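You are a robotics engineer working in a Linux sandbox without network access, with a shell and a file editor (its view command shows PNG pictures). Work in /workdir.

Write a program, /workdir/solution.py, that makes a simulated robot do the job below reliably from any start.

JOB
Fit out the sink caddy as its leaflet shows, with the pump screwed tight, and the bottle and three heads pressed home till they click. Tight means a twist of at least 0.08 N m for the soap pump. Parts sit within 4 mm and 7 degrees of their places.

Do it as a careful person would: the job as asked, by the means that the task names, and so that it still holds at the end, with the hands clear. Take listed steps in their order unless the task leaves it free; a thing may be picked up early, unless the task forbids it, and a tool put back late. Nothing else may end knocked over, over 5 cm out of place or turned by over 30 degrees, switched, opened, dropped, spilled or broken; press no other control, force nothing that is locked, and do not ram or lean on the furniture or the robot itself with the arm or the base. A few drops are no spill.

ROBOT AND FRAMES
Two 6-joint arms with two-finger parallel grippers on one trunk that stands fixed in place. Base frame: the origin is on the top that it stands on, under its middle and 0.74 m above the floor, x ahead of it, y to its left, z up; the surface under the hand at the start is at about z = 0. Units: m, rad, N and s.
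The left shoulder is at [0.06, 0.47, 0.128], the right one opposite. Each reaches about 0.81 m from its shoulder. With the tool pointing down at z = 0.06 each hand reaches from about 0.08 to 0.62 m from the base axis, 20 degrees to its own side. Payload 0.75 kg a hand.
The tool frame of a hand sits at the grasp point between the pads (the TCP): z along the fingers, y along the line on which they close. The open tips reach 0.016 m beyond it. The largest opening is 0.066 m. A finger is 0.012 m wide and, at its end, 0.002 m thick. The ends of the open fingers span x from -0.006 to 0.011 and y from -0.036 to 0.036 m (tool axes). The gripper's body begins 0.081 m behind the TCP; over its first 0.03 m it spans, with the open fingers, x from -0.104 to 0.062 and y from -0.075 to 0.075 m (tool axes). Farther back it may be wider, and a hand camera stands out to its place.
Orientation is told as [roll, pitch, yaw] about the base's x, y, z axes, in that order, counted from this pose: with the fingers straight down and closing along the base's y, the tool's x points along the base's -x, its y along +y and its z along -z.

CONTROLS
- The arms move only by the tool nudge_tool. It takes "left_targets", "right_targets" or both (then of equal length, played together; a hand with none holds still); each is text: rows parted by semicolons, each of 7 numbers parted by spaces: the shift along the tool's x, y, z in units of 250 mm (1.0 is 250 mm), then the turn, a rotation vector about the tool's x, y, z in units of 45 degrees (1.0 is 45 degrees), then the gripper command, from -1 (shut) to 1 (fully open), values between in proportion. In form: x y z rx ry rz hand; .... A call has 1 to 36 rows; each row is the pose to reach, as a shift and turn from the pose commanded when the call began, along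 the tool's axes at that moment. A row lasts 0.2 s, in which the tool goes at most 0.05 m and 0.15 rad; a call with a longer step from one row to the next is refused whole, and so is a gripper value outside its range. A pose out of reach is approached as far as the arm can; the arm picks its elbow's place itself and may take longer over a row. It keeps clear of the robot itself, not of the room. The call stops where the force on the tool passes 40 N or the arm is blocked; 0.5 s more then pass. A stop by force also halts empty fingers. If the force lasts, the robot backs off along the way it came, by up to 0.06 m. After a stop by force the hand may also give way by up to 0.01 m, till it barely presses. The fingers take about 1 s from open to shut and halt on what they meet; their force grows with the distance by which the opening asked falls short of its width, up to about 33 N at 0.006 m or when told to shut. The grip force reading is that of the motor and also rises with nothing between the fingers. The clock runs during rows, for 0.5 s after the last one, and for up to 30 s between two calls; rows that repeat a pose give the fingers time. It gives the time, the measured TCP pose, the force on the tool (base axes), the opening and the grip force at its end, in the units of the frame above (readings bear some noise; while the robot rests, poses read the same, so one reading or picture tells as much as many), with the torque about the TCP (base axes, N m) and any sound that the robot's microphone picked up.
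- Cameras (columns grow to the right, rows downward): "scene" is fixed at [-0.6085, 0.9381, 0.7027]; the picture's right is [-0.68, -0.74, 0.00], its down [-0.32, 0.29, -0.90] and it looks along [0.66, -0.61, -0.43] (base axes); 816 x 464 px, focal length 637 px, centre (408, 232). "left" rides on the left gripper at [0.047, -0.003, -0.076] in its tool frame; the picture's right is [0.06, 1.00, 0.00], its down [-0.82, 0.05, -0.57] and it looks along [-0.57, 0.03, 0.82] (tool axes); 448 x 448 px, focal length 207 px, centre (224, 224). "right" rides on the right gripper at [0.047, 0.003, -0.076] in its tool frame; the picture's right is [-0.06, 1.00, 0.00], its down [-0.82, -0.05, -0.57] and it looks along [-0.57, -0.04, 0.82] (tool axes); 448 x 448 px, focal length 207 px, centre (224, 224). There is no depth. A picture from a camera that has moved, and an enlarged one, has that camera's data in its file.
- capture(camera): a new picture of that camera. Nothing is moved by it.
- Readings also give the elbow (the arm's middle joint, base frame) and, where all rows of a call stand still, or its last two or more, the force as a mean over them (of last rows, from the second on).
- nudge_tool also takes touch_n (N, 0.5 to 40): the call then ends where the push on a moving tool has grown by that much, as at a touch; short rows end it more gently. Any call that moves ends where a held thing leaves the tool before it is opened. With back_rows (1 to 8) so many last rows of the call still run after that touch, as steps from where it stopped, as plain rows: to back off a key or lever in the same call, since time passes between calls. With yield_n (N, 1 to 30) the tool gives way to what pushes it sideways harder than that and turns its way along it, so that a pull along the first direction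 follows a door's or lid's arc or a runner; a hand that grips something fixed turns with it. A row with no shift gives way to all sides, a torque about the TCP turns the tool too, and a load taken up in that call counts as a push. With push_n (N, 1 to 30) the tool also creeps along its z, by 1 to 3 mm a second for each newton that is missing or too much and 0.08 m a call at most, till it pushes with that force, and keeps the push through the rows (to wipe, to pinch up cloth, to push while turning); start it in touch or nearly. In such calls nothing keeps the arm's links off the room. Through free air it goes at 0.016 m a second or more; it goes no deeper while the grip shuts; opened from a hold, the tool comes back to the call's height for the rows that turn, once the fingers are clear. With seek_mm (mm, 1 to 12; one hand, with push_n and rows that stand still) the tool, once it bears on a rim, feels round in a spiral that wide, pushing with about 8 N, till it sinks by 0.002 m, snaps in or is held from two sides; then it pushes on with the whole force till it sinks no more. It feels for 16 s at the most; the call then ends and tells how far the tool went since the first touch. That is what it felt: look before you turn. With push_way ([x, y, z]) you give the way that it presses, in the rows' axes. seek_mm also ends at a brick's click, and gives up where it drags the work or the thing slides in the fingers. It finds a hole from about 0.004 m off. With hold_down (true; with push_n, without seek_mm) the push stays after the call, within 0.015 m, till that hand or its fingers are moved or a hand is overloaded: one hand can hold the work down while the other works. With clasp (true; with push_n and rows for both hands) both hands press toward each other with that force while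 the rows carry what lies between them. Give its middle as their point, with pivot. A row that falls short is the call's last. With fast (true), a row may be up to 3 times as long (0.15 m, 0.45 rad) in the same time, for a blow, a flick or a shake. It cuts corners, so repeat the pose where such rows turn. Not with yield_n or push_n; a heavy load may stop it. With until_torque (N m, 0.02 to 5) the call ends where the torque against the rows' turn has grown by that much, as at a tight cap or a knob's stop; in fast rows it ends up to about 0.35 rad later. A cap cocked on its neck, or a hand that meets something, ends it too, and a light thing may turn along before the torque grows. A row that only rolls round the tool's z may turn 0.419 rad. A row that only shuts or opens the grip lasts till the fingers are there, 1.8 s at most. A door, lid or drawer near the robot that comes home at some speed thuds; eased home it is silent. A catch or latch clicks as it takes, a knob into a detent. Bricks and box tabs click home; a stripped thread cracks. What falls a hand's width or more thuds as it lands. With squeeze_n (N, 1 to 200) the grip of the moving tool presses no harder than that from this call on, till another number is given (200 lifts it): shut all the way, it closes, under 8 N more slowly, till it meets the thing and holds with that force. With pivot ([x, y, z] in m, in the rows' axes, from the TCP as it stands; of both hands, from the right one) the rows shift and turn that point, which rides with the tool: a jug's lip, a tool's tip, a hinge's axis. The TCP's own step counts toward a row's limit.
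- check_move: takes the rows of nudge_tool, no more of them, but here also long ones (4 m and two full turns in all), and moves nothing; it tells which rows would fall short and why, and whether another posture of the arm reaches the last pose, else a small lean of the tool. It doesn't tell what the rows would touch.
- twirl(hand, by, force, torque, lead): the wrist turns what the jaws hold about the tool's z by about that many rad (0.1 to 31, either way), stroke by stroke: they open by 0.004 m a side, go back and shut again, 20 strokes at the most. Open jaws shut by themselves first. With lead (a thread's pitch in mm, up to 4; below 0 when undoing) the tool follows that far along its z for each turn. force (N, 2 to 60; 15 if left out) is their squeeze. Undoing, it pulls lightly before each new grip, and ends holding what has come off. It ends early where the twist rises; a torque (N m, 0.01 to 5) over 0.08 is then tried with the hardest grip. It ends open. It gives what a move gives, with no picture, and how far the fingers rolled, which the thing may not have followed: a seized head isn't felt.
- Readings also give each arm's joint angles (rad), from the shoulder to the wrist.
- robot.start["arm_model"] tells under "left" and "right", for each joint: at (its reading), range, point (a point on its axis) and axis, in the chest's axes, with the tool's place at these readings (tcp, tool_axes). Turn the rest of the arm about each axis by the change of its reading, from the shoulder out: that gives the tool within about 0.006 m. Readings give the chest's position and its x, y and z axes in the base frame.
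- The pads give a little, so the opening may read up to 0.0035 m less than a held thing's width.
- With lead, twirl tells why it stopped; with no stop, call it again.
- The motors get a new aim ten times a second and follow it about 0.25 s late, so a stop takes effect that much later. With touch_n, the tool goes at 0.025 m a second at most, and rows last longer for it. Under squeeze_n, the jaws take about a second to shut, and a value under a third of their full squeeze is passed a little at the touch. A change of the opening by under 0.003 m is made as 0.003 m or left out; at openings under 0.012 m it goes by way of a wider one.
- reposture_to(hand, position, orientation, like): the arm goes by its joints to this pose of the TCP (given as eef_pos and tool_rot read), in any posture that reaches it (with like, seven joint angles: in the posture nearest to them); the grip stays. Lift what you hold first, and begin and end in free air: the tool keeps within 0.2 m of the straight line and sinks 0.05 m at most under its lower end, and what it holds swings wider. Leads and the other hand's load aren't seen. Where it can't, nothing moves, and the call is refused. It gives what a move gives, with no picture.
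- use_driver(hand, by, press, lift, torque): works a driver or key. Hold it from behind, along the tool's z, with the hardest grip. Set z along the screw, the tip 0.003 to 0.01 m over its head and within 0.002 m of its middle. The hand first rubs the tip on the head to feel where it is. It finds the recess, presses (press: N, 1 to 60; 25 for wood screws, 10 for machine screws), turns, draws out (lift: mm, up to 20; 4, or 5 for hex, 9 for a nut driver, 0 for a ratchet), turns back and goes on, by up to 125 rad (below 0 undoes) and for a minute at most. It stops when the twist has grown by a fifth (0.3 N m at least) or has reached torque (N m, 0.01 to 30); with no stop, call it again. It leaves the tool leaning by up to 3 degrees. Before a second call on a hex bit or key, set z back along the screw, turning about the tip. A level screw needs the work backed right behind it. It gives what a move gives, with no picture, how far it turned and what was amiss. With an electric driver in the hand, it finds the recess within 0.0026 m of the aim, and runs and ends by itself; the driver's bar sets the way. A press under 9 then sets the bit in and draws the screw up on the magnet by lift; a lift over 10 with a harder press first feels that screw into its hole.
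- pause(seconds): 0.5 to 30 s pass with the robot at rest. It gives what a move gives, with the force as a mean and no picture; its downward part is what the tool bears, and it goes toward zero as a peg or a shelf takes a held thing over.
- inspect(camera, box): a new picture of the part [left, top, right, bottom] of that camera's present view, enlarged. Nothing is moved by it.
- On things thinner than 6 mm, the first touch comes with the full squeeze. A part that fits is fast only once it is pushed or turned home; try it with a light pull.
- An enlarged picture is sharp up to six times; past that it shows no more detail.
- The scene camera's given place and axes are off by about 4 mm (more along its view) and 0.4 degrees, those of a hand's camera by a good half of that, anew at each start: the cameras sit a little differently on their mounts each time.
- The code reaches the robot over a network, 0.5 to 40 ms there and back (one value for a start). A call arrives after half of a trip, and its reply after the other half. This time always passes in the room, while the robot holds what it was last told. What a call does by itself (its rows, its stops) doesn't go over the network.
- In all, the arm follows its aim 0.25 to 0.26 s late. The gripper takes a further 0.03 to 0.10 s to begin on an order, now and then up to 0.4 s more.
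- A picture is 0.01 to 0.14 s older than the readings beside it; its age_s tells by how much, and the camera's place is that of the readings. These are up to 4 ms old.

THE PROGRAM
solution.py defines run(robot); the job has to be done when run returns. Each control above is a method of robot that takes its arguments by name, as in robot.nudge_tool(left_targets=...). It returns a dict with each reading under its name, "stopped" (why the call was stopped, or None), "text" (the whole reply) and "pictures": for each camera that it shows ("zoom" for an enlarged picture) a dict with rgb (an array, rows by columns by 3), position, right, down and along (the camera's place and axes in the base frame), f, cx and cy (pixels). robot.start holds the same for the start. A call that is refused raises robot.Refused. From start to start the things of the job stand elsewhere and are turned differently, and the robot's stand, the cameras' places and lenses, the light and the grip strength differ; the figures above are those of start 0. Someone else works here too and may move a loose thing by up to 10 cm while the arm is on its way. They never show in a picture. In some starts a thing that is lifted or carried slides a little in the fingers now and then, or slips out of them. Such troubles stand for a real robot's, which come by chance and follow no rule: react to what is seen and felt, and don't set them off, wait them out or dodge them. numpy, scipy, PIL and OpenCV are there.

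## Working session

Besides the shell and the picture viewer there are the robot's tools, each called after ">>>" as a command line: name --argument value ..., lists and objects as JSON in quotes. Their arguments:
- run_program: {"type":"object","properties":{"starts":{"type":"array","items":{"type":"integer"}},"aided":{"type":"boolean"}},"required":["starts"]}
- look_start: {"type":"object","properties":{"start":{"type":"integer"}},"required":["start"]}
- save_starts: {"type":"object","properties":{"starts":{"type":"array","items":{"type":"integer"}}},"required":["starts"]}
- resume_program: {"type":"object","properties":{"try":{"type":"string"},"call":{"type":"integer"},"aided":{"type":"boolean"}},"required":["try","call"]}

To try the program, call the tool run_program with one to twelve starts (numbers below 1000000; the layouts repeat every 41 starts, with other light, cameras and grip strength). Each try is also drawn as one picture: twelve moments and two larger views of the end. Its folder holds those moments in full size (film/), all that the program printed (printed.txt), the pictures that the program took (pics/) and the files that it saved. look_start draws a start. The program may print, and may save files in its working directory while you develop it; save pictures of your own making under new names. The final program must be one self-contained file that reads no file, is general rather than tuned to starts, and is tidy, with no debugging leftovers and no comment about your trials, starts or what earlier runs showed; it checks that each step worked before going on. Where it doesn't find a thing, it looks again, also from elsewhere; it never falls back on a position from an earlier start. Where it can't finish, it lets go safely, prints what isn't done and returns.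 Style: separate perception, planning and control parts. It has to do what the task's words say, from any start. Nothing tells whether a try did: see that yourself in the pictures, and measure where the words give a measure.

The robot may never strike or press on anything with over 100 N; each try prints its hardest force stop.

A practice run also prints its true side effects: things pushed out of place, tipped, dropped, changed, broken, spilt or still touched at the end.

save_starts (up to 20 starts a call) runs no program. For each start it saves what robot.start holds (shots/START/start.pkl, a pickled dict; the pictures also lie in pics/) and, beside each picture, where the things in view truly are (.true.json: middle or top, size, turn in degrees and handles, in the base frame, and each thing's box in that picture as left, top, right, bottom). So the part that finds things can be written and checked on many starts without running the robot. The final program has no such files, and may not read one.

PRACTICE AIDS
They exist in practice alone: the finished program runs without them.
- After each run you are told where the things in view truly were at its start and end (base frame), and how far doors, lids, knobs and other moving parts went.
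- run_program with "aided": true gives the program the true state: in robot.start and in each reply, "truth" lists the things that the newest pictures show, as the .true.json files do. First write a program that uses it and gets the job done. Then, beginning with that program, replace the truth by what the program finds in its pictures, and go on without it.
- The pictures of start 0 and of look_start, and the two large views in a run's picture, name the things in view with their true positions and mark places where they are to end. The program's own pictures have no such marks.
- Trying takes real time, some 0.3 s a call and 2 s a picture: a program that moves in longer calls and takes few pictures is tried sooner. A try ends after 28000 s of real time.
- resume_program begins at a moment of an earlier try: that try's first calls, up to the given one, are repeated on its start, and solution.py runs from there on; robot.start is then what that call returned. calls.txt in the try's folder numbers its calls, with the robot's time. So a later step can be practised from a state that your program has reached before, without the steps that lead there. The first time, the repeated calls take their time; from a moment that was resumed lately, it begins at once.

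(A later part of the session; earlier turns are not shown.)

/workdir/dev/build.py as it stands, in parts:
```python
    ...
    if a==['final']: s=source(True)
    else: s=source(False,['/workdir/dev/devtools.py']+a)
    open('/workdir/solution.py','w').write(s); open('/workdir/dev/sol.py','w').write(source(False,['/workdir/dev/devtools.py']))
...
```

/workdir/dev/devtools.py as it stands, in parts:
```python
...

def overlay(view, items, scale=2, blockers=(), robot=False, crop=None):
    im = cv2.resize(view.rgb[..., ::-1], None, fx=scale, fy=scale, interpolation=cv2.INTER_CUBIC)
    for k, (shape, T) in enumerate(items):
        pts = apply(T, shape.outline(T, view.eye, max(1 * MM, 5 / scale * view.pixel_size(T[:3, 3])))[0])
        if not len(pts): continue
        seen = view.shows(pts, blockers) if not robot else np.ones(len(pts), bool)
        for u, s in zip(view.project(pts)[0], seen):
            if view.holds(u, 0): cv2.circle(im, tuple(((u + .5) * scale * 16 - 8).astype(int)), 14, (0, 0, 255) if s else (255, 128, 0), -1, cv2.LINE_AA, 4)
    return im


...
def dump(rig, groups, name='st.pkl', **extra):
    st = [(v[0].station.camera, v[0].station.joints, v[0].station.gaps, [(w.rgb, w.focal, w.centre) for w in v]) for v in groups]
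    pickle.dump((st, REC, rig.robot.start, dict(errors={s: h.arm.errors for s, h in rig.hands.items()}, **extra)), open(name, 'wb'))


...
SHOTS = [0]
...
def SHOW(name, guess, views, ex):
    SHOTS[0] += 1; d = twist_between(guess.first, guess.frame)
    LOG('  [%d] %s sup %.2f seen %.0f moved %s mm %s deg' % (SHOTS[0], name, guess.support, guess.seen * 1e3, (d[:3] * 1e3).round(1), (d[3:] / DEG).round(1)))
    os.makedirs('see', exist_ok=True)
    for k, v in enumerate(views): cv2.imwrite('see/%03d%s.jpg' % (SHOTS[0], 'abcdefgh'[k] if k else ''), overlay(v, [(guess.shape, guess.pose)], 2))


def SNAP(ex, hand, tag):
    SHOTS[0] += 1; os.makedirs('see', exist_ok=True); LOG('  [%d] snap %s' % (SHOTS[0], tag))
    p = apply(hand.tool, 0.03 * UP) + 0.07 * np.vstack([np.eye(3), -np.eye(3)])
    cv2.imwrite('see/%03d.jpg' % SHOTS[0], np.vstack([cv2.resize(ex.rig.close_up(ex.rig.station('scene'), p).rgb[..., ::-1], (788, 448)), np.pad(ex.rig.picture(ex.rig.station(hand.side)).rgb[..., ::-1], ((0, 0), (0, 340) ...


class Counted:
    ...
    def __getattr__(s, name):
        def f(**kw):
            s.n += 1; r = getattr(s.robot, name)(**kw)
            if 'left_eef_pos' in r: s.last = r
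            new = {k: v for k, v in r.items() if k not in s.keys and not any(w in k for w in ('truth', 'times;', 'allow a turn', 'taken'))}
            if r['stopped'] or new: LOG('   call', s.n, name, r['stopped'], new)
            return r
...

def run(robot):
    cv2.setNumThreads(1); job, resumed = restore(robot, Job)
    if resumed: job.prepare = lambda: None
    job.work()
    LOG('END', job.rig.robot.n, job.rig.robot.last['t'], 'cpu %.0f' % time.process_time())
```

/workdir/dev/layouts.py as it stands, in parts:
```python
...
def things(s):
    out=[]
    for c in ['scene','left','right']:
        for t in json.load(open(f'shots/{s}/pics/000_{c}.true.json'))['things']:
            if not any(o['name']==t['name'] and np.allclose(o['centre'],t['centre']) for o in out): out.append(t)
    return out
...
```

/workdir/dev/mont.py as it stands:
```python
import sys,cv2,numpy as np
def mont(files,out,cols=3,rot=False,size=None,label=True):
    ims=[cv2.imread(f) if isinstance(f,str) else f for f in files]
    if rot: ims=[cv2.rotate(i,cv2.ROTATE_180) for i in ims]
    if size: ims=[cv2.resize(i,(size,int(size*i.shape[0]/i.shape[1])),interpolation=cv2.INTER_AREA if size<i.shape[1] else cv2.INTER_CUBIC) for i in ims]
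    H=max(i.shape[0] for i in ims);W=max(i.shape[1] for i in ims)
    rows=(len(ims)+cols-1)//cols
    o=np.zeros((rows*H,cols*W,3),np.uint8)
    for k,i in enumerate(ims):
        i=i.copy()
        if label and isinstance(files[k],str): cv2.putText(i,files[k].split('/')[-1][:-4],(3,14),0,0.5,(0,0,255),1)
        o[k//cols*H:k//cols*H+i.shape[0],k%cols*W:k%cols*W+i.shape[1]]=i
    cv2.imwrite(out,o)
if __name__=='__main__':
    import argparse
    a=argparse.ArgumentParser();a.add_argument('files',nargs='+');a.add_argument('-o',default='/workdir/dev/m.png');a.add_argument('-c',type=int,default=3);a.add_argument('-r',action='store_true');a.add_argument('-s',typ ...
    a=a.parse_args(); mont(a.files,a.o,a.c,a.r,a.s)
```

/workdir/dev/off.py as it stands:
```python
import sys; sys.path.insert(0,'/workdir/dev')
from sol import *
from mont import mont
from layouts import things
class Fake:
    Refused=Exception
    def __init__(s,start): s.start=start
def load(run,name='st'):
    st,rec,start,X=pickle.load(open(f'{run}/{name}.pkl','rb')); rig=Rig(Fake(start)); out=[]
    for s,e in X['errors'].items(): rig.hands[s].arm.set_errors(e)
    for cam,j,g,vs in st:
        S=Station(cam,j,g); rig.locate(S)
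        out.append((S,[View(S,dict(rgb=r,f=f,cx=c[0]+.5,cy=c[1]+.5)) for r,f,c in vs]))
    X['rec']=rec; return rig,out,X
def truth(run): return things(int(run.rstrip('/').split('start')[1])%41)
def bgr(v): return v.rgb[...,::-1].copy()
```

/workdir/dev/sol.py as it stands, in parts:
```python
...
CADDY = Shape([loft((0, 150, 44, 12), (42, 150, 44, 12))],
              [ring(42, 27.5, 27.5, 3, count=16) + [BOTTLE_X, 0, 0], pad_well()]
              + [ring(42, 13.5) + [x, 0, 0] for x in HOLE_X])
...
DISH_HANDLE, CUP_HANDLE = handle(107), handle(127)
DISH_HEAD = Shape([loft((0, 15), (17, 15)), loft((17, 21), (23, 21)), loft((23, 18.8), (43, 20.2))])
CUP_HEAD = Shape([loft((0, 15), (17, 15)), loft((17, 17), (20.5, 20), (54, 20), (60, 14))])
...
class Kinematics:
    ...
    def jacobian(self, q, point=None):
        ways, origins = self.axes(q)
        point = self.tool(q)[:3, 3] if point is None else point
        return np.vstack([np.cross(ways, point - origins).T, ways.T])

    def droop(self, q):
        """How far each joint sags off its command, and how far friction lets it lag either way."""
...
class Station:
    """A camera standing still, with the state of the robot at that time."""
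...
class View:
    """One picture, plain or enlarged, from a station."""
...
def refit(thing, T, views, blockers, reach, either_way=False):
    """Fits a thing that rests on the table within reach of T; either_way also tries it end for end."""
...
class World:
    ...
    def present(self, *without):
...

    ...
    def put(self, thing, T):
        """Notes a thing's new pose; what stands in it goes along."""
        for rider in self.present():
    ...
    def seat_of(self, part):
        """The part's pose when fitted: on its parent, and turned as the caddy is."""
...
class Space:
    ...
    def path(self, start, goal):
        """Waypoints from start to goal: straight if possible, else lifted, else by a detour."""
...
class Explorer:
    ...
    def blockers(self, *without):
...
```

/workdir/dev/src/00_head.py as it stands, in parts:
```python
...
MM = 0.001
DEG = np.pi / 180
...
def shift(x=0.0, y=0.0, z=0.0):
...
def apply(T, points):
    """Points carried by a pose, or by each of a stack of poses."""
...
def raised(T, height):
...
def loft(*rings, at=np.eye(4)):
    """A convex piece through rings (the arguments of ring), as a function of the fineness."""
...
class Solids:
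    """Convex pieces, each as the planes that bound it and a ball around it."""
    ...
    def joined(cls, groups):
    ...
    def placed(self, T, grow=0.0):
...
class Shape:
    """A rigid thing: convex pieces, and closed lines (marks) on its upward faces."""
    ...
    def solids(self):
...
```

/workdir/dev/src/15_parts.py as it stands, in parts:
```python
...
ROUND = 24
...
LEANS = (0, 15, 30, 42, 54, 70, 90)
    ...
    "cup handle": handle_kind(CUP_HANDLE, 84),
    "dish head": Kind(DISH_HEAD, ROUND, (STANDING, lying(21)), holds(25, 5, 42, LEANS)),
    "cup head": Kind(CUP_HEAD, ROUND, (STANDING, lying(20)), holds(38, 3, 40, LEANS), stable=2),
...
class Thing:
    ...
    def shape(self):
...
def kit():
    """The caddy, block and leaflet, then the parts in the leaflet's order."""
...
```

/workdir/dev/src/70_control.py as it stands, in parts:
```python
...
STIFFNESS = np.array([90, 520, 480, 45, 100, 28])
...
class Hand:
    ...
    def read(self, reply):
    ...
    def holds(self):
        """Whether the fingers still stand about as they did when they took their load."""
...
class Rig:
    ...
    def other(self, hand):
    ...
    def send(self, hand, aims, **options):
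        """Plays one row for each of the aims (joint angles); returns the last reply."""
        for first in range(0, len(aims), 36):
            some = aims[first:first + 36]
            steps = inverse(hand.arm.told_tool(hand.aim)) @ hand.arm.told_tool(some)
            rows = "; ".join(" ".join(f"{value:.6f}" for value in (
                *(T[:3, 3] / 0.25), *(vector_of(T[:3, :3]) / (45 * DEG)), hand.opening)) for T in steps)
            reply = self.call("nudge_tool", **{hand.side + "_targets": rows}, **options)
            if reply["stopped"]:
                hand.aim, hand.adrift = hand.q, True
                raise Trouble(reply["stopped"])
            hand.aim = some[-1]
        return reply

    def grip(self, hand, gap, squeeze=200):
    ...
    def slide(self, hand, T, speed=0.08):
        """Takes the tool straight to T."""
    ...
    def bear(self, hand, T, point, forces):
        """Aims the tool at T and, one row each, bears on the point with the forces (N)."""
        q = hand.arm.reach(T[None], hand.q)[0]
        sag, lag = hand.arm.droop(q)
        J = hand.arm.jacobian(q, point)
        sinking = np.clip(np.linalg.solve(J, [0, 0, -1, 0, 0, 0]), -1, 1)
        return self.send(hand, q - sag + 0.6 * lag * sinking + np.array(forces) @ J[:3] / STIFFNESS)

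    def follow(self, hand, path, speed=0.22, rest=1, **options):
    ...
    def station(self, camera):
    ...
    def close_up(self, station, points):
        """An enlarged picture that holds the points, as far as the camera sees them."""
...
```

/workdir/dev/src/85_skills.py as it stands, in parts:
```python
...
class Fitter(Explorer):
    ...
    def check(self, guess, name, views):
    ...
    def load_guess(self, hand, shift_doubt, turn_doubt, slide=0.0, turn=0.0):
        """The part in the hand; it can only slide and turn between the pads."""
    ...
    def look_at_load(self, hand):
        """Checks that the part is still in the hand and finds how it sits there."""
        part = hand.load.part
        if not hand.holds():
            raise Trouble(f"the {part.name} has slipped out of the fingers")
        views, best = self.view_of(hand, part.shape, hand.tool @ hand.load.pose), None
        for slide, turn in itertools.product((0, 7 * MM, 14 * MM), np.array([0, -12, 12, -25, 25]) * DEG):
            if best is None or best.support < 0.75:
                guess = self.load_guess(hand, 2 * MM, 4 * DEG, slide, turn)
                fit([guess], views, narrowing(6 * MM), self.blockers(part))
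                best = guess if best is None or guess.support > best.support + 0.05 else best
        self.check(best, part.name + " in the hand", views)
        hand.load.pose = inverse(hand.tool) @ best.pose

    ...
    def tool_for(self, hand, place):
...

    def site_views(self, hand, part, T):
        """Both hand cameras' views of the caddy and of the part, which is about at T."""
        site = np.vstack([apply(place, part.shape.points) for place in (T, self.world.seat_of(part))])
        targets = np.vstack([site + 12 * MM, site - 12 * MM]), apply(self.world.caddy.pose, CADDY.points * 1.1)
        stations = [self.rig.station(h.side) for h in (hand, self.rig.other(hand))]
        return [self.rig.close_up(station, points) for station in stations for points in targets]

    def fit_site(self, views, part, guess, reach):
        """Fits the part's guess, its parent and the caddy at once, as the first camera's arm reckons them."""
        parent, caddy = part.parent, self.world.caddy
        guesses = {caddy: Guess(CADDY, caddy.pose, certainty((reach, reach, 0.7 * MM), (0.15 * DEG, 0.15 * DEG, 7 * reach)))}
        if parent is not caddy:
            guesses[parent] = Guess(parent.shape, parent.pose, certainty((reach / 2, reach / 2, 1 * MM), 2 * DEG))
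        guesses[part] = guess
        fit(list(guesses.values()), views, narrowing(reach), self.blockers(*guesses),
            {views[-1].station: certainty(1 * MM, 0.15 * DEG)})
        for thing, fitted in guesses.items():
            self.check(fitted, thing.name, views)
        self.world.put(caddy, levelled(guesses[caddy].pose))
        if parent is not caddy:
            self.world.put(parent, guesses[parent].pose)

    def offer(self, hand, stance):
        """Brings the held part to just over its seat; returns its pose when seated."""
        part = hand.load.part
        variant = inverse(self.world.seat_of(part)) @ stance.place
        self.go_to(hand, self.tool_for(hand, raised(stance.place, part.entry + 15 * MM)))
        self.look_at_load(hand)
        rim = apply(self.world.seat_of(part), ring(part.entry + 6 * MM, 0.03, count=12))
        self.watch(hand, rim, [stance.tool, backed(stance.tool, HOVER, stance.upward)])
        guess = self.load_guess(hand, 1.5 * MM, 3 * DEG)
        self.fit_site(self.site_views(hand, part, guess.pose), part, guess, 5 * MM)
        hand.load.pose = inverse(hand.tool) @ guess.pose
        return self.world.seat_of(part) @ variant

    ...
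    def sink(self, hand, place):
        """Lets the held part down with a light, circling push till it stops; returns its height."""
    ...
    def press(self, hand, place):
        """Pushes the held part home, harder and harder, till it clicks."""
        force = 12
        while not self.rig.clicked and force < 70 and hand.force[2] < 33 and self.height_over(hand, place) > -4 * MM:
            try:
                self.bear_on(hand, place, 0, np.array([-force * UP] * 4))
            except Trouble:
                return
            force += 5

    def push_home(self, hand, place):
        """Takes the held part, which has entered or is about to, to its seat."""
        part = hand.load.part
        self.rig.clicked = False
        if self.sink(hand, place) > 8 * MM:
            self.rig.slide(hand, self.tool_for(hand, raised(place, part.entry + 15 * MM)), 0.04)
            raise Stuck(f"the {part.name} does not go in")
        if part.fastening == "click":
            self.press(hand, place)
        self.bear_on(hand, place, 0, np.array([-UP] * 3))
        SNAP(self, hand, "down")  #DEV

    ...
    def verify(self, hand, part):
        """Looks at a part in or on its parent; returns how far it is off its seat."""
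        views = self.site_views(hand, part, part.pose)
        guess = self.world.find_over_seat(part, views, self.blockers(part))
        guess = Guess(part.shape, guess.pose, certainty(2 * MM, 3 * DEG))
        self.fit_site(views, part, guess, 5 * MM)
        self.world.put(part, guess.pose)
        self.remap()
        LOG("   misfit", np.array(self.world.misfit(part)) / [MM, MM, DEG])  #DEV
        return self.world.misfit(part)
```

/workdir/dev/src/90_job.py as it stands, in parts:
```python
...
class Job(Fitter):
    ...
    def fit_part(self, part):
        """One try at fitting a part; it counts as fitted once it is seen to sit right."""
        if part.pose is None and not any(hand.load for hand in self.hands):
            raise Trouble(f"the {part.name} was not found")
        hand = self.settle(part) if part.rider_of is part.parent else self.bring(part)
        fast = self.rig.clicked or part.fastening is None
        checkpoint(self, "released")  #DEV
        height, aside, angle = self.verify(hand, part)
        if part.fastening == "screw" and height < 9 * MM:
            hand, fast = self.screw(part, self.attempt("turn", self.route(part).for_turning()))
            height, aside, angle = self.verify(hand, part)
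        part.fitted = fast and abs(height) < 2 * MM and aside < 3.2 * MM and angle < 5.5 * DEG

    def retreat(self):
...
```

>>> resume_program --try "025_start0" --call 288

```text
start 0: the program ran to its end; ended at 1084 s after 434 calls; force stops 0; side effects: caddy dish head is still touched; picture: runs/027_start0/film.png
truly, at the start (base frame, m): sink caddy middle [0.373, 0.043, 0.021], turned -85.0 degrees; caddy divider middle [0.391, 0.422, 0.032], turned -98.0 degrees; caddy divider middle [0.385, 0.378, 0.032], turned -98.0 degrees; washing-up pad middle [0.208, 0.243, 0.013], turned -88.0 degrees; washing-up pad middle [0.08, 0.143, 0.013], turned -88.0 degrees; washing-up pad middle [0.239, 0.026, 0.013], turned 166.0 degrees; dish brush handle middle [0.36, -0.154, 0.054], turned -66.0 degrees; cup brush handle middle [0.287, -0.175, 0.064], turned -64.0 degrees; dish soap bottle middle [0.212, 0.497, 0.027], turned 81.0 degrees; soap pump middle [0.276, 0.289, 0.017], turned -80.0 degrees; pump head middle [0.106, 0.269, 0.011], turned 79.0 degrees; dish brush head middle [0.368, -0.226, 0.022], turned -173.0 degrees; cup brush head middle [0.237, -0.346, 0.02], turned -19.0 degrees; caddy leaflet middle [0.559, 0.087, 0.133], turned -88.0 degrees; packing block middle [0.385, 0.378, 0.034], turned -98.0 degrees
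truly, at the end (base frame, m): sink caddy middle [0.369, 0.045, 0.021], turned -83.0 degrees; caddy divider middle [0.369, 0.049, 0.038], turned -83.0 degrees; caddy divider middle [0.365, 0.084, 0.038], turned -83.0 degrees; washing-up pad middle [0.208, 0.243, 0.013], turned -88.0 degrees; washing-up pad middle [0.08, 0.143, 0.013], turned -88.0 degrees; washing-up pad middle [0.239, 0.026, 0.013], turned 166.0 degrees; dish brush handle middle [0.335, -0.484, 0.302], turned -59.0 degrees; cup brush handle middle [0.383, -0.072, 0.074], turned -108.0 degrees; dish soap bottle middle [0.357, 0.156, 0.058], turned -173.0 degrees; soap pump middle [0.357, 0.156, 0.083], turned 172.0 degrees; pump head middle [0.358, 0.143, 0.133], turned -84.0 degrees; dish brush head middle [0.31, -0.471, 0.359], turned -75.0 degrees; cup brush head middle [0.237, -0.346, 0.02], turned -19.0 degrees; packing block middle [0.385, 0.379, 0.034], turned -98.0 degrees
Trying again: the pump does not sit right yet.
Trying again: the pump is not where it was expected.
Trying again: the dish head does not sit right yet.
Trying again: nudge_tool was refused: row 1 steps farther than a row can; nothing moved.
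Trying again: the dish head in the hand is not where it was expected.
Giving up: the dish head could not be fitted.
Not done: dish head, cup head, blue pad, yellow pad, red pad.
```

```bash
cd /workdir; cut -c1-150 runs/027_start0/log.txt | grep -v confirm | head -230
```

```text
CHECKPOINT pump 288 t 443.4 cpu 0
   seat left lean 1 up 0.0 cost 0.02 [365.38 151.07 118.8 ]
  [1] pump sup 0.90 seen 252 moved [ 0.1  0.3 -1.6] mm [ 0.2  0.2 -0. ] deg
  [2] pump sup 0.92 seen 286 moved [-0.3 -0.   0.2] mm [-0.1  0.2  0.1] deg
   eased in [-0.28  0.05 -0.89] [-0.3  0.4  0.5]
   grasp gap 0.0328
   bear 3.0 [ 0.33 -0.25  3.82] [0.6 0.  6.2] 0.0328
   bear 4.5 [ 0.39 -0.23  3.82] [-1.4  2.6  8.2] 0.0328
   bear 6.0 [ 0.55 -0.27  3.82] [-0.7 -0.8 10.4] 0.0328
   bear 7.5 [ 0.69 -0.42  3.85] [-0.4  0.4 11.4] 0.0328
   bear 1.0 [ 0.53 -0.36  3.85] [ 0.25 -0.02 -0.6 ] 0.0328
  [3] snap down
CHECKPOINT released 309 t 482.1 cpu 1
  [4] caddy sup 0.93 seen 1193 moved [-0.4  0.1  0.2] mm [-0.1 -0.  -0.1] deg
  [5] bottle sup 1.00 seen 244 moved [-0.6  0.2 -0.3] mm [0.7 1.2 0.3] deg
  [6] pump sup 0.90 seen 500 moved [-0.   0.1  0. ] mm [ 0.1  0.  -0. ] deg
   misfit [4.02 0.15 1.19]
   turning [0.01  inf]
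   turn left lean 0 up 0.0 cost 0.01 [364.64 151.03 120.96]
  [7] pump sup 0.90 seen 252 moved [ 0.3  0.1 -0.7] mm [0.  0.7 0.1] deg
  [8] pump sup 0.92 seen 280 moved [-0.1 -0.1  0.2] mm [-0.   0.3  0. ] deg
   eased in [-0.6  -0.05  0.76] [ 1.1 -0.7 -1.3]
   call 325 twirl None {'fingers rolled': 4.992, 'strokes': 3}
   call 326 twirl None {'fingers rolled': 4.992, 'strokes': 4}
   call 327 twirl the twist at the wrist rose to the torque asked for {'fingers rolled': 2.234, 'strokes': 3}
  [9] caddy sup 0.95 seen 1141 moved [-4.   2.1  0.3] mm [0.  0.1 1.6] deg
  [10] bottle sup 0.75 seen 64 moved [-3.6  2.2 -0. ] mm [-0.5 -0.7  0.9] deg
  [11] pump sup 0.63 seen 472 moved [-1.9 -0.1  1. ] mm [-0.5  3.7 -0.2] deg
   misfit [28.88  2.33  7.04]
TROUBLE 334 the pump does not sit right yet
CHECKPOINT pump 334 t 578.6 cpu 3
   seat left lean 7 up 0.0 cost 0.02 [364.12 156.6  141.44]
  [12] pump sup 0.17 seen 308 moved [ 0.2 -0.6  1.5] mm [ 2.8  0.6 -0.4] deg
TROUBLE 337 the pump is not where it was expected
CHECKPOINT pump 395 t 638.6 cpu 6
   seat left lean 2 up 0.0 cost 0.22 [358.45 152.48 112.25]
  [13] pump sup 0.87 seen 208 moved [ 0.7  1.  -0.6] mm [ 0.8 -0.6  0. ] deg
  [14] pump sup 0.90 seen 238 moved [-0.2  0.1  0.3] mm [-0.1  0.1 -0. ] deg
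   eased in [-0.2   0.17 -1.18] [-0.6 -0.4 -1.3]
   grasp gap 0.0326
   bear 3.0 [-3.71 -0.82 -0.81] [-3.5  1.6 11.4] 0.0326
   bear 1.0 [-3.81 -0.82 -0.81] [-4.69  2.95  4.05] 0.0326
  [15] snap down
CHECKPOINT released 414 t 664.4 cpu 7
  [16] caddy sup 0.94 seen 1035 moved [-0.4  0.5  0.4] mm [-0.1  0.  -0. ] deg
  [17] bottle sup 1.00 seen 228 moved [-3.   0.  -1.4] mm [-0.3 -0.5  0.4] deg
  [18] pump sup 0.86 seen 420 moved [ 0.   0.1 -0.1] mm [ 0.1 -0.  -0. ] deg
   misfit [-0.3   0.91  0.59]
   turning [0.01  inf]
   turn left lean 0 up 0.0 cost 0.01 [357.15 151.93 119.54]
  [19] pump sup 0.91 seen 252 moved [ 0.7  0.5 -4.6] mm [-0.2  0.5  0. ] deg
  [20] pump sup 0.92 seen 280 moved [-0.2  0.1 -0.3] mm [ 0.   0.3 -0. ] deg
   eased in [ 0.12 -0.58 -0.65] [1.6 0.2 1.4]
   call 428 twirl the twist at the wrist rose to the torque asked for {'fingers rolled': 0.0, 'strokes': 2}
  [21] caddy sup 0.96 seen 1304 moved [ 0.1 -0.4  0. ] mm [-0.1  0.   0.1] deg
  [22] bottle sup 1.00 seen 272 moved [-0.6 -0.4  1. ] mm [0.6 1.2 0.1] deg
  [23] pump sup 0.84 seen 416 moved [-0.3 -0.   0.3] mm [-0.   0.4 -0.1] deg
   misfit [-1.04  0.53  0.89]
CHECKPOINT pump head 435 t 692.7 cpu 8
   route pump head seat 0.25
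   pick left lean 0 up 0.0 cost 0.2 [105.09 255.19  20.01]
  [24] pump head sup 0.99 seen 184 moved [ 0.9 -0.5  0. ] mm [ 0.  -0.  -0.6] deg
  [25] pump head sup 0.99 seen 202 moved [0.1 0.3 0. ] mm [ 0.  0. -0.] deg
   eased in [ 0.23  0.4  -0.02] [ 0.3 -0.1  1.2]
   grasp gap 0.0235
  [26] pump head in the hand sup 0.97 seen 160 moved [-0.2 -0.4  1.3] mm [0.8 0.1 0. ] deg
CHECKPOINT picked 448 t 708.4 cpu 9
   route pump head seat 0.05
   seat left lean 1 up 0.0 cost 0.05 [358.9  152.72 141.46]
  [27] pump head in the hand sup 0.96 seen 158 moved [0. 0. 0.] mm [ 0.2 -0.6  0.1] deg
  [28] caddy sup 0.99 seen 1542 moved [ 0.2 -0.3  0.3] mm [-0.1  0.  -0. ] deg
  [29] pump sup 0.96 seen 701 moved [ 0.3 -0.   1.2] mm [-0.1 -0.8  0.4] deg
  [30] pump head sup 0.97 seen 470 moved [0.1 0.1 0.1] mm [ 0.1 -0.4 -0. ] deg
   at 8.0 [ 0.6  -0.65 20.07] [0.  0.1 0.8]
   at 4.0 [-0.66 -1.06 18.06] [-1.6  1.9 -0.7]
   at 0.0 [-0.38  0.12 13.56] [-0.1  0.7  0.5]
   at -3.0 [ 0.14 -0.27  8.25] [ 0.5 -0.4  2.3]
   bear 3.0 [ 0.12 -0.11  7.06] [-0.5  0.   2.8] 0.0235
   bear 3.0 [ 0.2  -0.09  6.65] [-1.2  1.4  2.4] 0.0235
   bear 4.5 [ 0.1  -0.04  6.54] [-0.3  0.4  6. ] 0.0235
   bear 6.0 [ 0.29 -0.03  6.35] [ 0.6 -1.5  5.8] 0.0235
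   bear 7.5 [ 0.28 -0.11  5.34] [ 0.7 -1.3 10.5] 0.0235
   bear 3.0 [ 0.27 -0.21  5.34] [0.  0.4 3.6] 0.0235
   bear 4.5 [ 0.28 -0.19  5.34] [-0.3 -0.5  6. ] 0.0235
   bear 6.0 [ 0.29 -0.1   5.25] [-0.4 -0.7 10.8] 0.0235
   bear 7.5 [ 0.23 -0.13  5.12] [-1.6  1.1  7. ] 0.0235
   bear 12.0 [ 0.25 -0.14  5.14] [-2.4   1.88  6.15] 0.0235
   bear 17.0 [ 0.25 -0.14  5.14] [-1.56  1.92 10.  ] 0.0235
   bear 22.0 [ 0.3  -0.05  5.04] [-0.16  0.07 11.24] 0.0235
   bear 27.0 [ 0.2  -0.25  4.84] [ 0.45 -0.59 14.53] 0.0235
   bear 32.0 [ 0.21 -0.14  4.53] [ 1.83 -2.   17.23] 0.0235
   bear 37.0 [ 0.21 -0.14  4.44] [ 1.1  -0.79 18.06] 0.0235
   bear 42.0 [ 0.09 -0.05  3.95] [ 0.65 -1.25 19.84] 0.0235
   bear 47.0 [0.13 0.12 3.35] [ 0.38 -0.57 24.52] 0.0235
   call 481 nudge_tool None {'heard': 'snap'}
   bear 52.0 [ 0.22  0.27 -0.57] [ 1.41 -1.34 22.92] 0.0235
   bear 1.0 [ 0.23  0.14 -0.47] [0.18 0.13 6.04] 0.0235
  [31] snap down
CHECKPOINT released 487 t 773.9 cpu 10
  [32] caddy sup 0.99 seen 2335 moved [-0.2  0.4  0.3] mm [ 0.   0.1 -0. ] deg
  [33] pump sup 0.98 seen 502 moved [0.1 0.1 0.5] mm [-0.3 -0.   0.4] deg
  [34] pump head sup 0.97 seen 602 moved [0.2 0.1 0.4] mm [-0.1  0.1 -0.1] deg
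   misfit [-0.71  0.36  1.  ]
CHECKPOINT dish handle 491 t 773.9 cpu 10
   route dish handle seat 0.1
   pick right lean 0 up 0.0 cost 0.02 [ 357.38 -157.18   73.01]
  [35] dish handle sup 0.85 seen 172 moved [-0.4 -0.1  0. ] mm [-0.   0.  -0.1] deg
  [36] dish handle sup 0.98 seen 204 moved [-0.1 -0.1  0. ] mm [-0.   0.   0.2] deg
   eased in [ 0.51 -1.18 -1.23] [-0.2 -0.7 -1.7]
   grasp gap 0.0165
  [37] dish handle in the hand sup 0.88 seen 226 moved [-0.   0.3  0.6] mm [ 0.5  0.3 -0. ] deg
CHECKPOINT picked 505 t 793.4 cpu 11
   route dish handle seat 0.09
   seat right lean 0 up 0.0 cost 0.09 [374.84 -20.6   83.  ]
  [38] dish handle in the hand sup 0.87 seen 226 moved [-0.   0.1  0.1] mm [0.  0.1 0. ] deg
  [39] caddy sup 0.95 seen 1966 moved [0.5 0.3 0.7] mm [0.1 0.2 0.3] deg
  [40] dish handle sup 0.88 seen 865 moved [-0.  -0.  -0.1] mm [-0.1  0.2  0.2] deg
   at 8.0 [-1.5   0.2  41.65] [0.  0.1 1. ]
   at 4.0 [-1.04 -0.34 38.25] [-3.9 -4.3 -0.7]
   at 0.0 [-0.62 -0.18 29.7 ] [0.9 1.1 0.3]
   at -3.0 [-1.07  0.3  28.11] [ 1.3  1.6 -1.4]
   bear 3.0 [-0.4  -1.04 22.12] [-2.3 -2.4 -2.8] 0.0165
   bear 3.0 [-0.57 -1.45 13.23] [-2.  -2.4 -1.9] 0.0165
   bear 3.0 [-0.34 -1.58  6.54] [-2.1 -1.3 -1.9] 0.0165
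   bear 3.0 [-0.52 -1.12  0.53] [2.3 5.1 1.9] 0.0165
   bear 3.0 [ 1.03 -0.05  0.5 ] [1.1 0.9 4.4] 0.0165
   bear 1.0 [ 0.6  -0.44  0.6 ] [-1.38 -0.75 -1.24] 0.0165
  [41] snap down
CHECKPOINT released 531 t 832.8 cpu 12
  [42] caddy sup 0.95 seen 2131 moved [0.2 0.3 0.5] mm [ 0.1  0.2 -0.1] deg
  [43] dish handle sup 0.91 seen 728 moved [0.1 1.4 0.3] mm [0.7 0.2 0.5] deg
   misfit [0.43 0.93 0.27]
CHECKPOINT cup handle 535 t 832.8 cpu 12
   route cup handle seat 0.05
   pick right lean 0 up 0.0 cost 0.0 [ 284.27 -177.81   84.01]
  [44] cup handle sup 0.98 seen 174 moved [-0.2 -0.3  0. ] mm [-0.   0.   0.6] deg
  [45] cup handle sup 0.99 seen 250 moved [-0.1  0.1  0. ] mm [-0.   0.   0.1] deg
   eased in [-0.2  -0.36 -1.88] [-1.   0.8 -2.6]
   grasp gap 0.0169
  [46] cup handle in the hand sup 0.92 seen 268 moved [0.1 0.2 1. ] mm [-0.4  0.1 -0. ] deg
CHECKPOINT picked 550 t 854.2 cpu 13
   route cup handle seat 0.05
   seat right lean 0 up 0.0 cost 0.05 [381.47 -75.71  94.  ]
  [47] cup handle in the hand sup 0.86 seen 268 moved [-0.1  0.1  0. ] mm [ 0.1  0.1 -0. ] deg
  [48] caddy sup 0.98 seen 2321 moved [-0.4 -0.5 -0.1] mm [-0.1  0.3 -0.2] deg
  [49] cup handle sup 0.93 seen 1015 moved [ 0.1 -0.2 -0.3] mm [-0.   0.1  0.1] deg
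   at 8.0 [ 1.16 -1.35 35.22] [2.7 4.3 0.7]
   at 4.0 [ 0.57 -0.03 36.35] [-1.6 -1.1 -1.2]
   at 0.0 [ 0.48 -0.22 33.58] [ 0.2 -0.7  1.6]
   at -3.0 [ 0.78 -0.25 27.58] [0.7 1.2 1.3]
   bear 3.0 [-0.13 -0.76 24.49] [-0.2  0.2  0.6] 0.0169
   bear 3.0 [ 0.37 -1.05 16.08] [1.2 2.3 2. ] 0.0169
   bear 3.0 [ 0.01 -1.03 12.69] [1.  1.4 0.7] 0.0169
   bear 3.0 [ 0.71 -0.95  9.9 ] [0.8 1.5 0.9] 0.0169
   bear 3.0 [ 0.23 -1.32  4.22] [-1.5 -2.3 -1.3] 0.0169
   bear 3.0 [-0.01 -1.55  0.32] [2.  4.3 1.1] 0.0169
   bear 3.0 [ 0.54 -0.33 -0.31] [-0.4  1.2  5.1] 0.0169
   bear 1.0 [ 0.65 -0.33 -0.22] [0.4  0.79 3.92] 0.0169
  [50] snap down
CHECKPOINT released 576 t 896.7 cpu 13
  [51] caddy sup 0.98 seen 2097 moved [ 0.3 -0.1 -0.3] mm [-0.2  0.2  0. ] deg
  [52] cup handle sup 0.96 seen 815 moved [ 0.   0.  -0.3] mm [-0.   0.  -2.4] deg
   misfit [-0.21  0.97  0.26]
CHECKPOINT dish head 580 t 896.7 cpu 13
   route dish head seat 0.12
   pick right lean 15 up 0.0 cost 0.02 [ 363.09 -230.18   29.83]
  [53] dish head sup 0.74 seen 340 moved [-0.5 -0.8  0. ] mm [ 0.  -0.   9.1] deg
  [54] dish head sup 0.67 seen 346 moved [ 0.1  0.6 -0. ] mm [-0.   0.   3.2] deg
   eased in [ 0.96  0.53 -0.69] [ 1.5  2.2 -1.2]
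   grasp gap 0.0405
  [55] dish head in the hand sup 0.73 seen 342 moved [-0.1  0.2  0.2] mm [-3.2  3.3 -0.4] deg
CHECKPOINT picked 595 t 919.1 cpu 14
   route dish head seat 0.1
   seat right lean 15 up 0.0 cost 0.1 [375.27 -22.47 135.27]
  [56] dish head in the hand sup 0.79 seen 338 moved [-0.  -0.1 -0.1] mm [ 0.1  0.  -0.2] deg
  [57] caddy sup 0.98 seen 1831 moved [ 0.5 -0.  -0.1] mm [ 0.3 -0.8 -0.1] deg
  [58] dish handle sup 0.92 seen 720 moved [-0.  -0.1 -0.7] mm [-0.1 -0.1  0. ] deg
  [59] dish head sup 0.64 seen 944 moved [ 0.1  0.  -0.2] mm [0.4 0.2 0.1] deg
   at 8.0 [ 1.02 -0.57 22.35] [-2.1 -2.8 -1.4]
   at 4.0 [ 1.02 -1.03 18.55] [ 0.2  0.3 -2. ]
   at 0.0 [ 0.26 -1.48 10.48] [1.8 1.6 1.2]
   at -3.0 [-0.82  0.62  9.6 ] [-2.7 -3.1 -1.6]
   bear 3.0 [1.76 0.05 6.86] [1.9 2.3 5.8] 0.0405
   bear 3.0 [ 1.14 -0.34  6.12] [-0.7 -1.4  3.1] 0.0405
   bear 4.5 [ 0.77 -0.48  5.44] [-1.   0.6  6. ] 0.0405
   bear 6.0 [ 0.91 -1.28  4.76] [ 0.3 -0.1  5.7] 0.0405
   bear 7.5 [ 0.49 -2.28  4.08] [-2.  -1.5  5.5] 0.0405
   bear 12.0 [ 0.59 -2.07  3.98] [-1.7  -2.15  7.53] 0.0405
   bear 17.0 [ 0.49 -1.97  3.98] [-0.79 -0.35  9.82] 0.0405
   bear 22.0 [-0.46 -2.07  3.77] [-0.47 -0.61 12.71] 0.0405
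   bear 27.0 [-1.15 -2.    3.86] [-0.73 -0.01 14.68] 0.0405
   bear 32.0 [-1.48 -1.98  3.66] [-0.89 -0.12 17.33] 0.0405
   bear 37.0 [-1.62 -2.01  3.66] [ 0.42  2.04 20.96] 0.0405
   call 622 nudge_tool None {'heard': 'snap'}
   bear 42.0 [-2.77 -3.09  0.33] [ 2.08  4.58 21.29] 0.0405
   bear 1.0 [-2.38 -1.98  0.89] [-0.4   0.52  3.05] 0.0405
  [60] snap down
CHECKPOINT released 628 t 966.1 cpu 15
  [61] caddy sup 0.96 seen 2028 moved [-0.7 -0.1 -0.2] mm [ 0.1 -0.3  0.1] deg
  [62] dish handle sup 0.95 seen 362 moved [-0.1  1.1  0.7] mm [-0.   0.2 -0.1] deg
  [63] dish head sup 0.70 seen 1222 moved [ 0.   1.1 -1.5] mm [ 4.8  0.4 -4.9] deg
   misfit [1.51 1.26 7.95]
TROUBLE 632 the dish head does not sit right yet
CHECKPOINT dish head 632 t 966.1 cpu 15
   seat right lean 8 up 0.0 cost 0.09 [374.94 -20.42 136.92]
  [64] dish head sup 0.75 seen 212 moved [ 0.1 -2.9 -1.1] mm [-6.8  1.4 -0.2] deg
  [65] dish head sup 0.74 seen 232 moved [-0.3 -0.6 -0.4] mm [-2.3  0.4  0.1] deg
   eased in [ 0.13 -0.9   0.49] [-2.7 -4.8 -1.4]
   grasp gap 0.0403
   bear 3.0 [ 0.75 -2.55  0.71] [-3.4 -3.5 -2.1] 0.0403
   bear 12.0 [ 0.77 -2.53  0.52] [0.19 0.66 0.65] 0.0403
   bear 17.0 [ 0.62 -2.76  0.27] [-1.74 -1.48  3.53] 0.0403
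   bear 22.0 [ 0.62 -2.63  0.05] [-2.7  -3.22  5.79] 0.0403
   bear 27.0 [ 1.03 -1.81 -0.14] [-1.53 -1.52  9.71] 0.0403
   bear 32.0 [ 1.33 -1.48 -0.27] [-2.95 -2.89 12.36] 0.0403
   bear 37.0 [ 1.13 -1.84 -0.37] [-1.99 -1.49 16.28] 0.0403
   bear 42.0 [ 1.08 -1.84 -0.48] [-1.97 -1.42 18.69] 0.0403
   bear 47.0 [ 0.87 -2.14 -0.57] [-1.98 -1.45 21.36] 0.0403
   bear 52.0 [ 0.84 -2.17 -0.67] [-3.13 -3.45 21.63] 0.0403
   bear 57.0 [ 0.71 -1.87 -0.77] [ 1.2   3.36 30.8 ] 0.0403
   bear 62.0 [ 0.35 -2.34 -0.87] [-1.51 -0.77 28.32] 0.0403
   bear 67.0 [ 0.3  -2.   -0.93] [ 0.64  2.64 34.33] 0.0403
TROUBLE 658 nudge_tool was refused: row 1 steps farther than a row can; nothing moved
CHECKPOINT dish head 714 t 1067.4 cpu 18
   route dish head table 1.32
   table right lean 0 up 0.0 cost 0.0 [ 345. -315.   30.]
  [66] dish head in the hand sup 0.35 seen 212 moved [ 0.4 -0.1  0.1] mm [3.5 4.7 0.7] deg
TROUBLE 716 the dish head in the hand is not where it was expected
END 722 1084.0 cpu 20
```

```bash
cd /workdir/runs/027_start0/see; rm -f /workdir/dev/m.png; python3 /workdir/dev/mont.py 054.jpg 055.jpg 059c.jpg 063c.jpg -c 2 -s 700
```

```text
(no output)
```

View /workdir/dev/m.png

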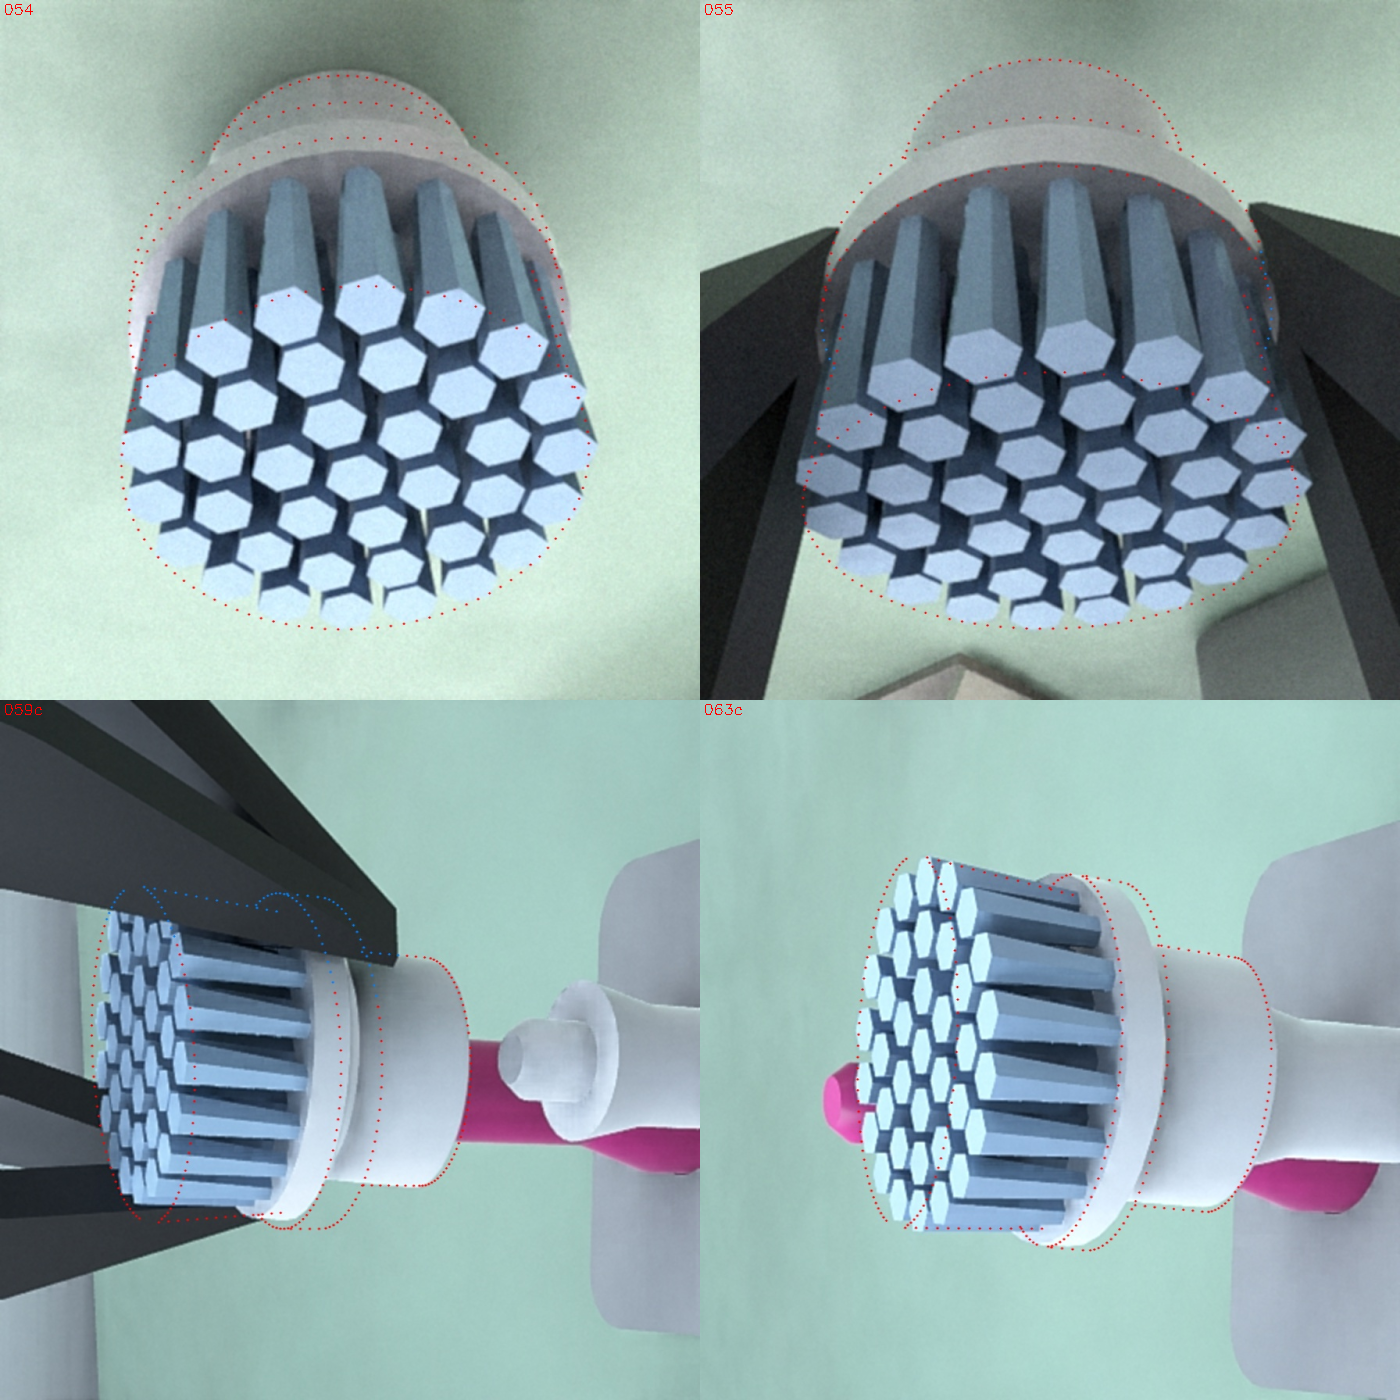

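```bash
cd /workdir; ls runs/027_start0/pics | sed -n '1,6p;200,204p'; du -sh runs/027_start0/* | sort -h | tail -4; df -h . | tail -1; du -sh runs; cat runs/027_start0/pics/$(ls runs/027_start0/pics | grep json | tail -1) | head -c 600; grep -n "59[0-9] " runs/027_start0/calls.txt | head
```

```text
333_zoom.json
333_zoom.png
336_zoom.json
336_zoom.png
338_zoom.json
338_zoom.png
611_zoom.png
612_zoom.json
612_zoom.png
613_zoom.json
613_zoom.png
23M	runs/027_start0/st2.pkl
23M	runs/027_start0/st3.pkl
26M	runs/027_start0/see
46M	runs/027_start0/pics
/dev/vda        252G  2.9G   79G   4% /
1.4G	runs
{"position": [0.3194, -0.2662, 0.1504], "right": [0.755, 0.6477, 0.1024], "down": [0.4857, -0.6571, 0.5764], "along": [0.4406, -0.3855, -0.8107], "f": 652.1, "cx": 214.5, "cy": 274.5, "age_s": 0.102}590:590 914.0 s nudge_tool
591:591 915.0 s nudge_tool
592:592 915.9 s nudge_tool
593:593 917.5 s nudge_tool
594:594 919.1 s nudge_tool
595:595 919.1 s inspect
596:596 922.8 s nudge_tool
597:597 922.8 s inspect
598:598 925.9 s nudge_tool
599:599 925.9 s inspect
```

```bash
cd /workdir; python3 - <<'E'
p='/workdir/dev/devtools.py'; s=open(p).read()
a=s.index("    os.makedirs('see', exist_ok=True)\n    for k, v in enumerate(views)"); b=s.index("def SNAP")
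s=s[:a]+'''    os.makedirs('see', exist_ok=True); W = ex.world; flat = lambda S: (S.planes.astype('f4'), S.sizes, S.centres, S.radii)
    thing = next(t for t in W.things.values() if name.startswith(t.name) and t.shape is guess.shape)
    pickle.dump(dict(name=thing.name, first=guess.first @ shift(*-guess.pivot), pose=guess.pose, prior=guess.prior, pivot=guess.pivot,
                     views=[(cv2.imencode('.jpg', v.rgb, [1, 97])[1], v.focal, v.centre, v.station.pose, flat(v.station.robot)) for v in views],
                     others={t.name: t.pose for t in W.present(thing)}, tools=[h.tool for h in ex.hands]), open('see/%03d.pkl' % SHOTS[0], 'wb'))


'''+s[b:]
s=s.replace("            if 'left_eef_pos' in r: s.last = r\n","            if 'left_eef_pos' in r: s.last = r\n")
s=s.replace("def run(robot):","""def MOVE(hand, reply):
    with open('moves.pkl', 'ab') as f: pickle.dump((hand.side, hand.aim, hand.q, hand.arm.droop(hand.q), hand.arm.jacobian(hand.q).T @ np.r_[hand.force, reply[hand.side + '_wrist_torque']], hand.force, bool(hand.load)), f)


def run(robot):""")
open(p,'w').write(s)
p='/workdir/dev/src/70_control.py'; s=open(p).read()
s=s.replace('''            hand.aim = some[-1]
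''','''            hand.aim = some[-1]
        MOVE(hand, reply)  #DEV
''')
s=s.replace('''        return self.send(hand, q - sag + 0.6 * lag * sinking + np.array(forces) @ J[:3] / STIFFNESS)
''','''        aims = q - sag + 0.6 * lag * sinking + forces @ J[:3] / STIFFNESS
        ramp = np.linspace(hand.aim, aims[0], int(np.abs(aims[0] - hand.aim).max() / 0.03) + 1, endpoint=False)[1:]
        self.send(hand, np.vstack([ramp, aims]))
''')
open(p,'w').write(s)
p='/workdir/dev/src/15_parts.py'; s=open(p).read()
s=s.replace("DISH_HEAD = Shape([loft((0, 15), (17, 15)), loft((17, 21), (23, 21)), loft((23, 18.8), (43, 20.2))])","DISH_HEAD = Shape([loft((0, 15), (20, 15)), loft((20, 20.9), (25, 20.9)),\n                   loft((25, 18.6), (41.8, 20.3), (42.4, 20.14), (42.84, 19.7), (43, 19.1))])")
s=s.replace("holds(25, 5, 42, LEANS)","holds(24, 6, 42, LEANS)")
open(p,'w').write(s)

p='/workdir/dev/src/85_skills.py'; s=open(p).read()
a=s.index("    def site_views(self"); b=s.index("    def fit_site(self")
s=s[:a]+'''    def site_views(self, hand, part, T):
        """Both hand cameras' views of the caddy and of the part, which is about at T. If the caddy
        has shifted, the model follows it."""
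        caddy = self.world.caddy
        site = np.vstack([apply(place, part.shape.points) for place in (T, self.world.seat_of(part))])
        targets = np.vstack([site + 12 * MM, site - 12 * MM]), apply(caddy.pose, CADDY.points * 1.1)
        stations = [self.rig.station(h.side) for h in (hand, self.rig.other(hand))]
        views = [self.rig.close_up(station, points) for station in stations for points in targets]
        guess = refit(caddy, caddy.pose, views[1::2], self.blockers(caddy), 9 * MM)
        self.check(guess, caddy.name, views[1::2])
        self.world.put(caddy, guess.pose)
        return views

'''+s[b:]
s=s.replace('''        guess = self.load_guess(hand, 1.5 * MM, 3 * DEG)
        self.fit_site(self.site_views(hand, part, guess.pose), part, guess, 5 * MM)''','''        guess = self.load_guess(hand, 1.5 * MM, 3 * DEG)
        self.fit_site(self.site_views(hand, part, guess.pose), part, guess, 4 * MM)''').replace("self.fit_site(views, part, guess, 5 * MM)","self.fit_site(views, part, guess, 4 * MM)")
s=s.replace("force < 70 and","force < 80 and").replace("            force += 5\n","            force += 7\n")
s=s.replace('''        self.rig.clicked = False
        if self.sink(hand, place) > 8 * MM:
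            self.rig.slide(hand, self.tool_for(hand, raised(place, part.entry + 15 * MM)), 0.04)
''','''        self.rig.clicked, part.rider_of = False, part.parent
        if self.sink(hand, place) > 9 * MM:
            self.rig.slide(hand, self.tool_for(hand, raised(place, part.entry + 15 * MM)), 0.04)
            part.rider_of = None
''')
open(p,'w').write(s)
p='/workdir/dev/src/90_job.py'; s=open(p).read()
s=s.replace('''            if not hand.holds():
                hand.load = None
''','''            if hand.load and hand.load.part.rider_of:
                hand.load.part.pose, hand.load = hand.tool @ hand.load.pose, None
            if not hand.holds():
                hand.load = None
''')
s=s.replace('''        part.fitted = fast and abs(height) < 2 * MM and aside < 3.2 * MM and angle < 5.5 * DEG
''','''        slack = 1.6 if part.fastening and part.kind.turns == ROUND else 1.0
        part.fitted = fast and abs(height) < 2 * MM * slack and aside < 3.2 * MM and angle < 5.5 * DEG * slack
''')
open(p,'w').write(s)
E
cat >> dev/off.py <<'E'
def shot(run,n):
    D=pickle.load(open(f'/workdir/runs/{run}/see/{int(n):03d}.pkl','rb')); K=kit(); V=[]
    for j,f,c,T,R in D['views']:
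        S=Station('x',{},{},T,Solids(R[0].astype(float),*R[1:])); V.append(View(S,dict(rgb=cv2.imdecode(j,1),f=f,cx=c[0]+.5,cy=c[1]+.5)))
    D['views']=V; D['thing']=K[D['name']]; D['blockers']=[Solids.joined([K[n].shape.solids.placed(T,.0007) for n,T in D['others'].items()])]; return D
E
cat > dev/see.py <<'E'
from off import *
# usage: see.py RUN 12 13c ... [-f first pose] ; writes dev/m.png
a=sys.argv[1:]; run=glob.glob('/workdir/runs/%03d_start*%s'%(int(a[0].split('_')[0]),a[0].split('_')[1] if '_' in a[0] else ''))
run=[r for r in run if '_' not in a[0] or r.endswith('start'+a[0].split('_')[1])][0].split('/')[-1]; ims=[]; first='-f' in a
for x in a[1:]:
    if x[0]=='-': continue
    n=int(x.rstrip('abcd')); k='abcd'.index(x[-1]) if x[-1] in 'abcd' else 0
    if os.path.exists(f'/workdir/runs/{run}/see/{n:03d}.jpg'): ims.append(cv2.imread(f'/workdir/runs/{run}/see/{n:03d}.jpg')); continue
    D=shot(run,n); im=overlay(D['views'][k],[(D['thing'].shape,D['first' if first else 'pose'])],2,D['blockers']); cv2.putText(im,x,(5,30),0,1,(0,0,255),2); ims.append(im)
mont(ims,'/workdir/dev/m.png',min(len(ims),3 if len(ims)>4 else 2),size=450 if len(ims)>4 else 560)
E
echo runs/027_start0/cp_580.pkl > dev/resume.txt; python3 dev/build.py
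```

```text
2454 lines
```

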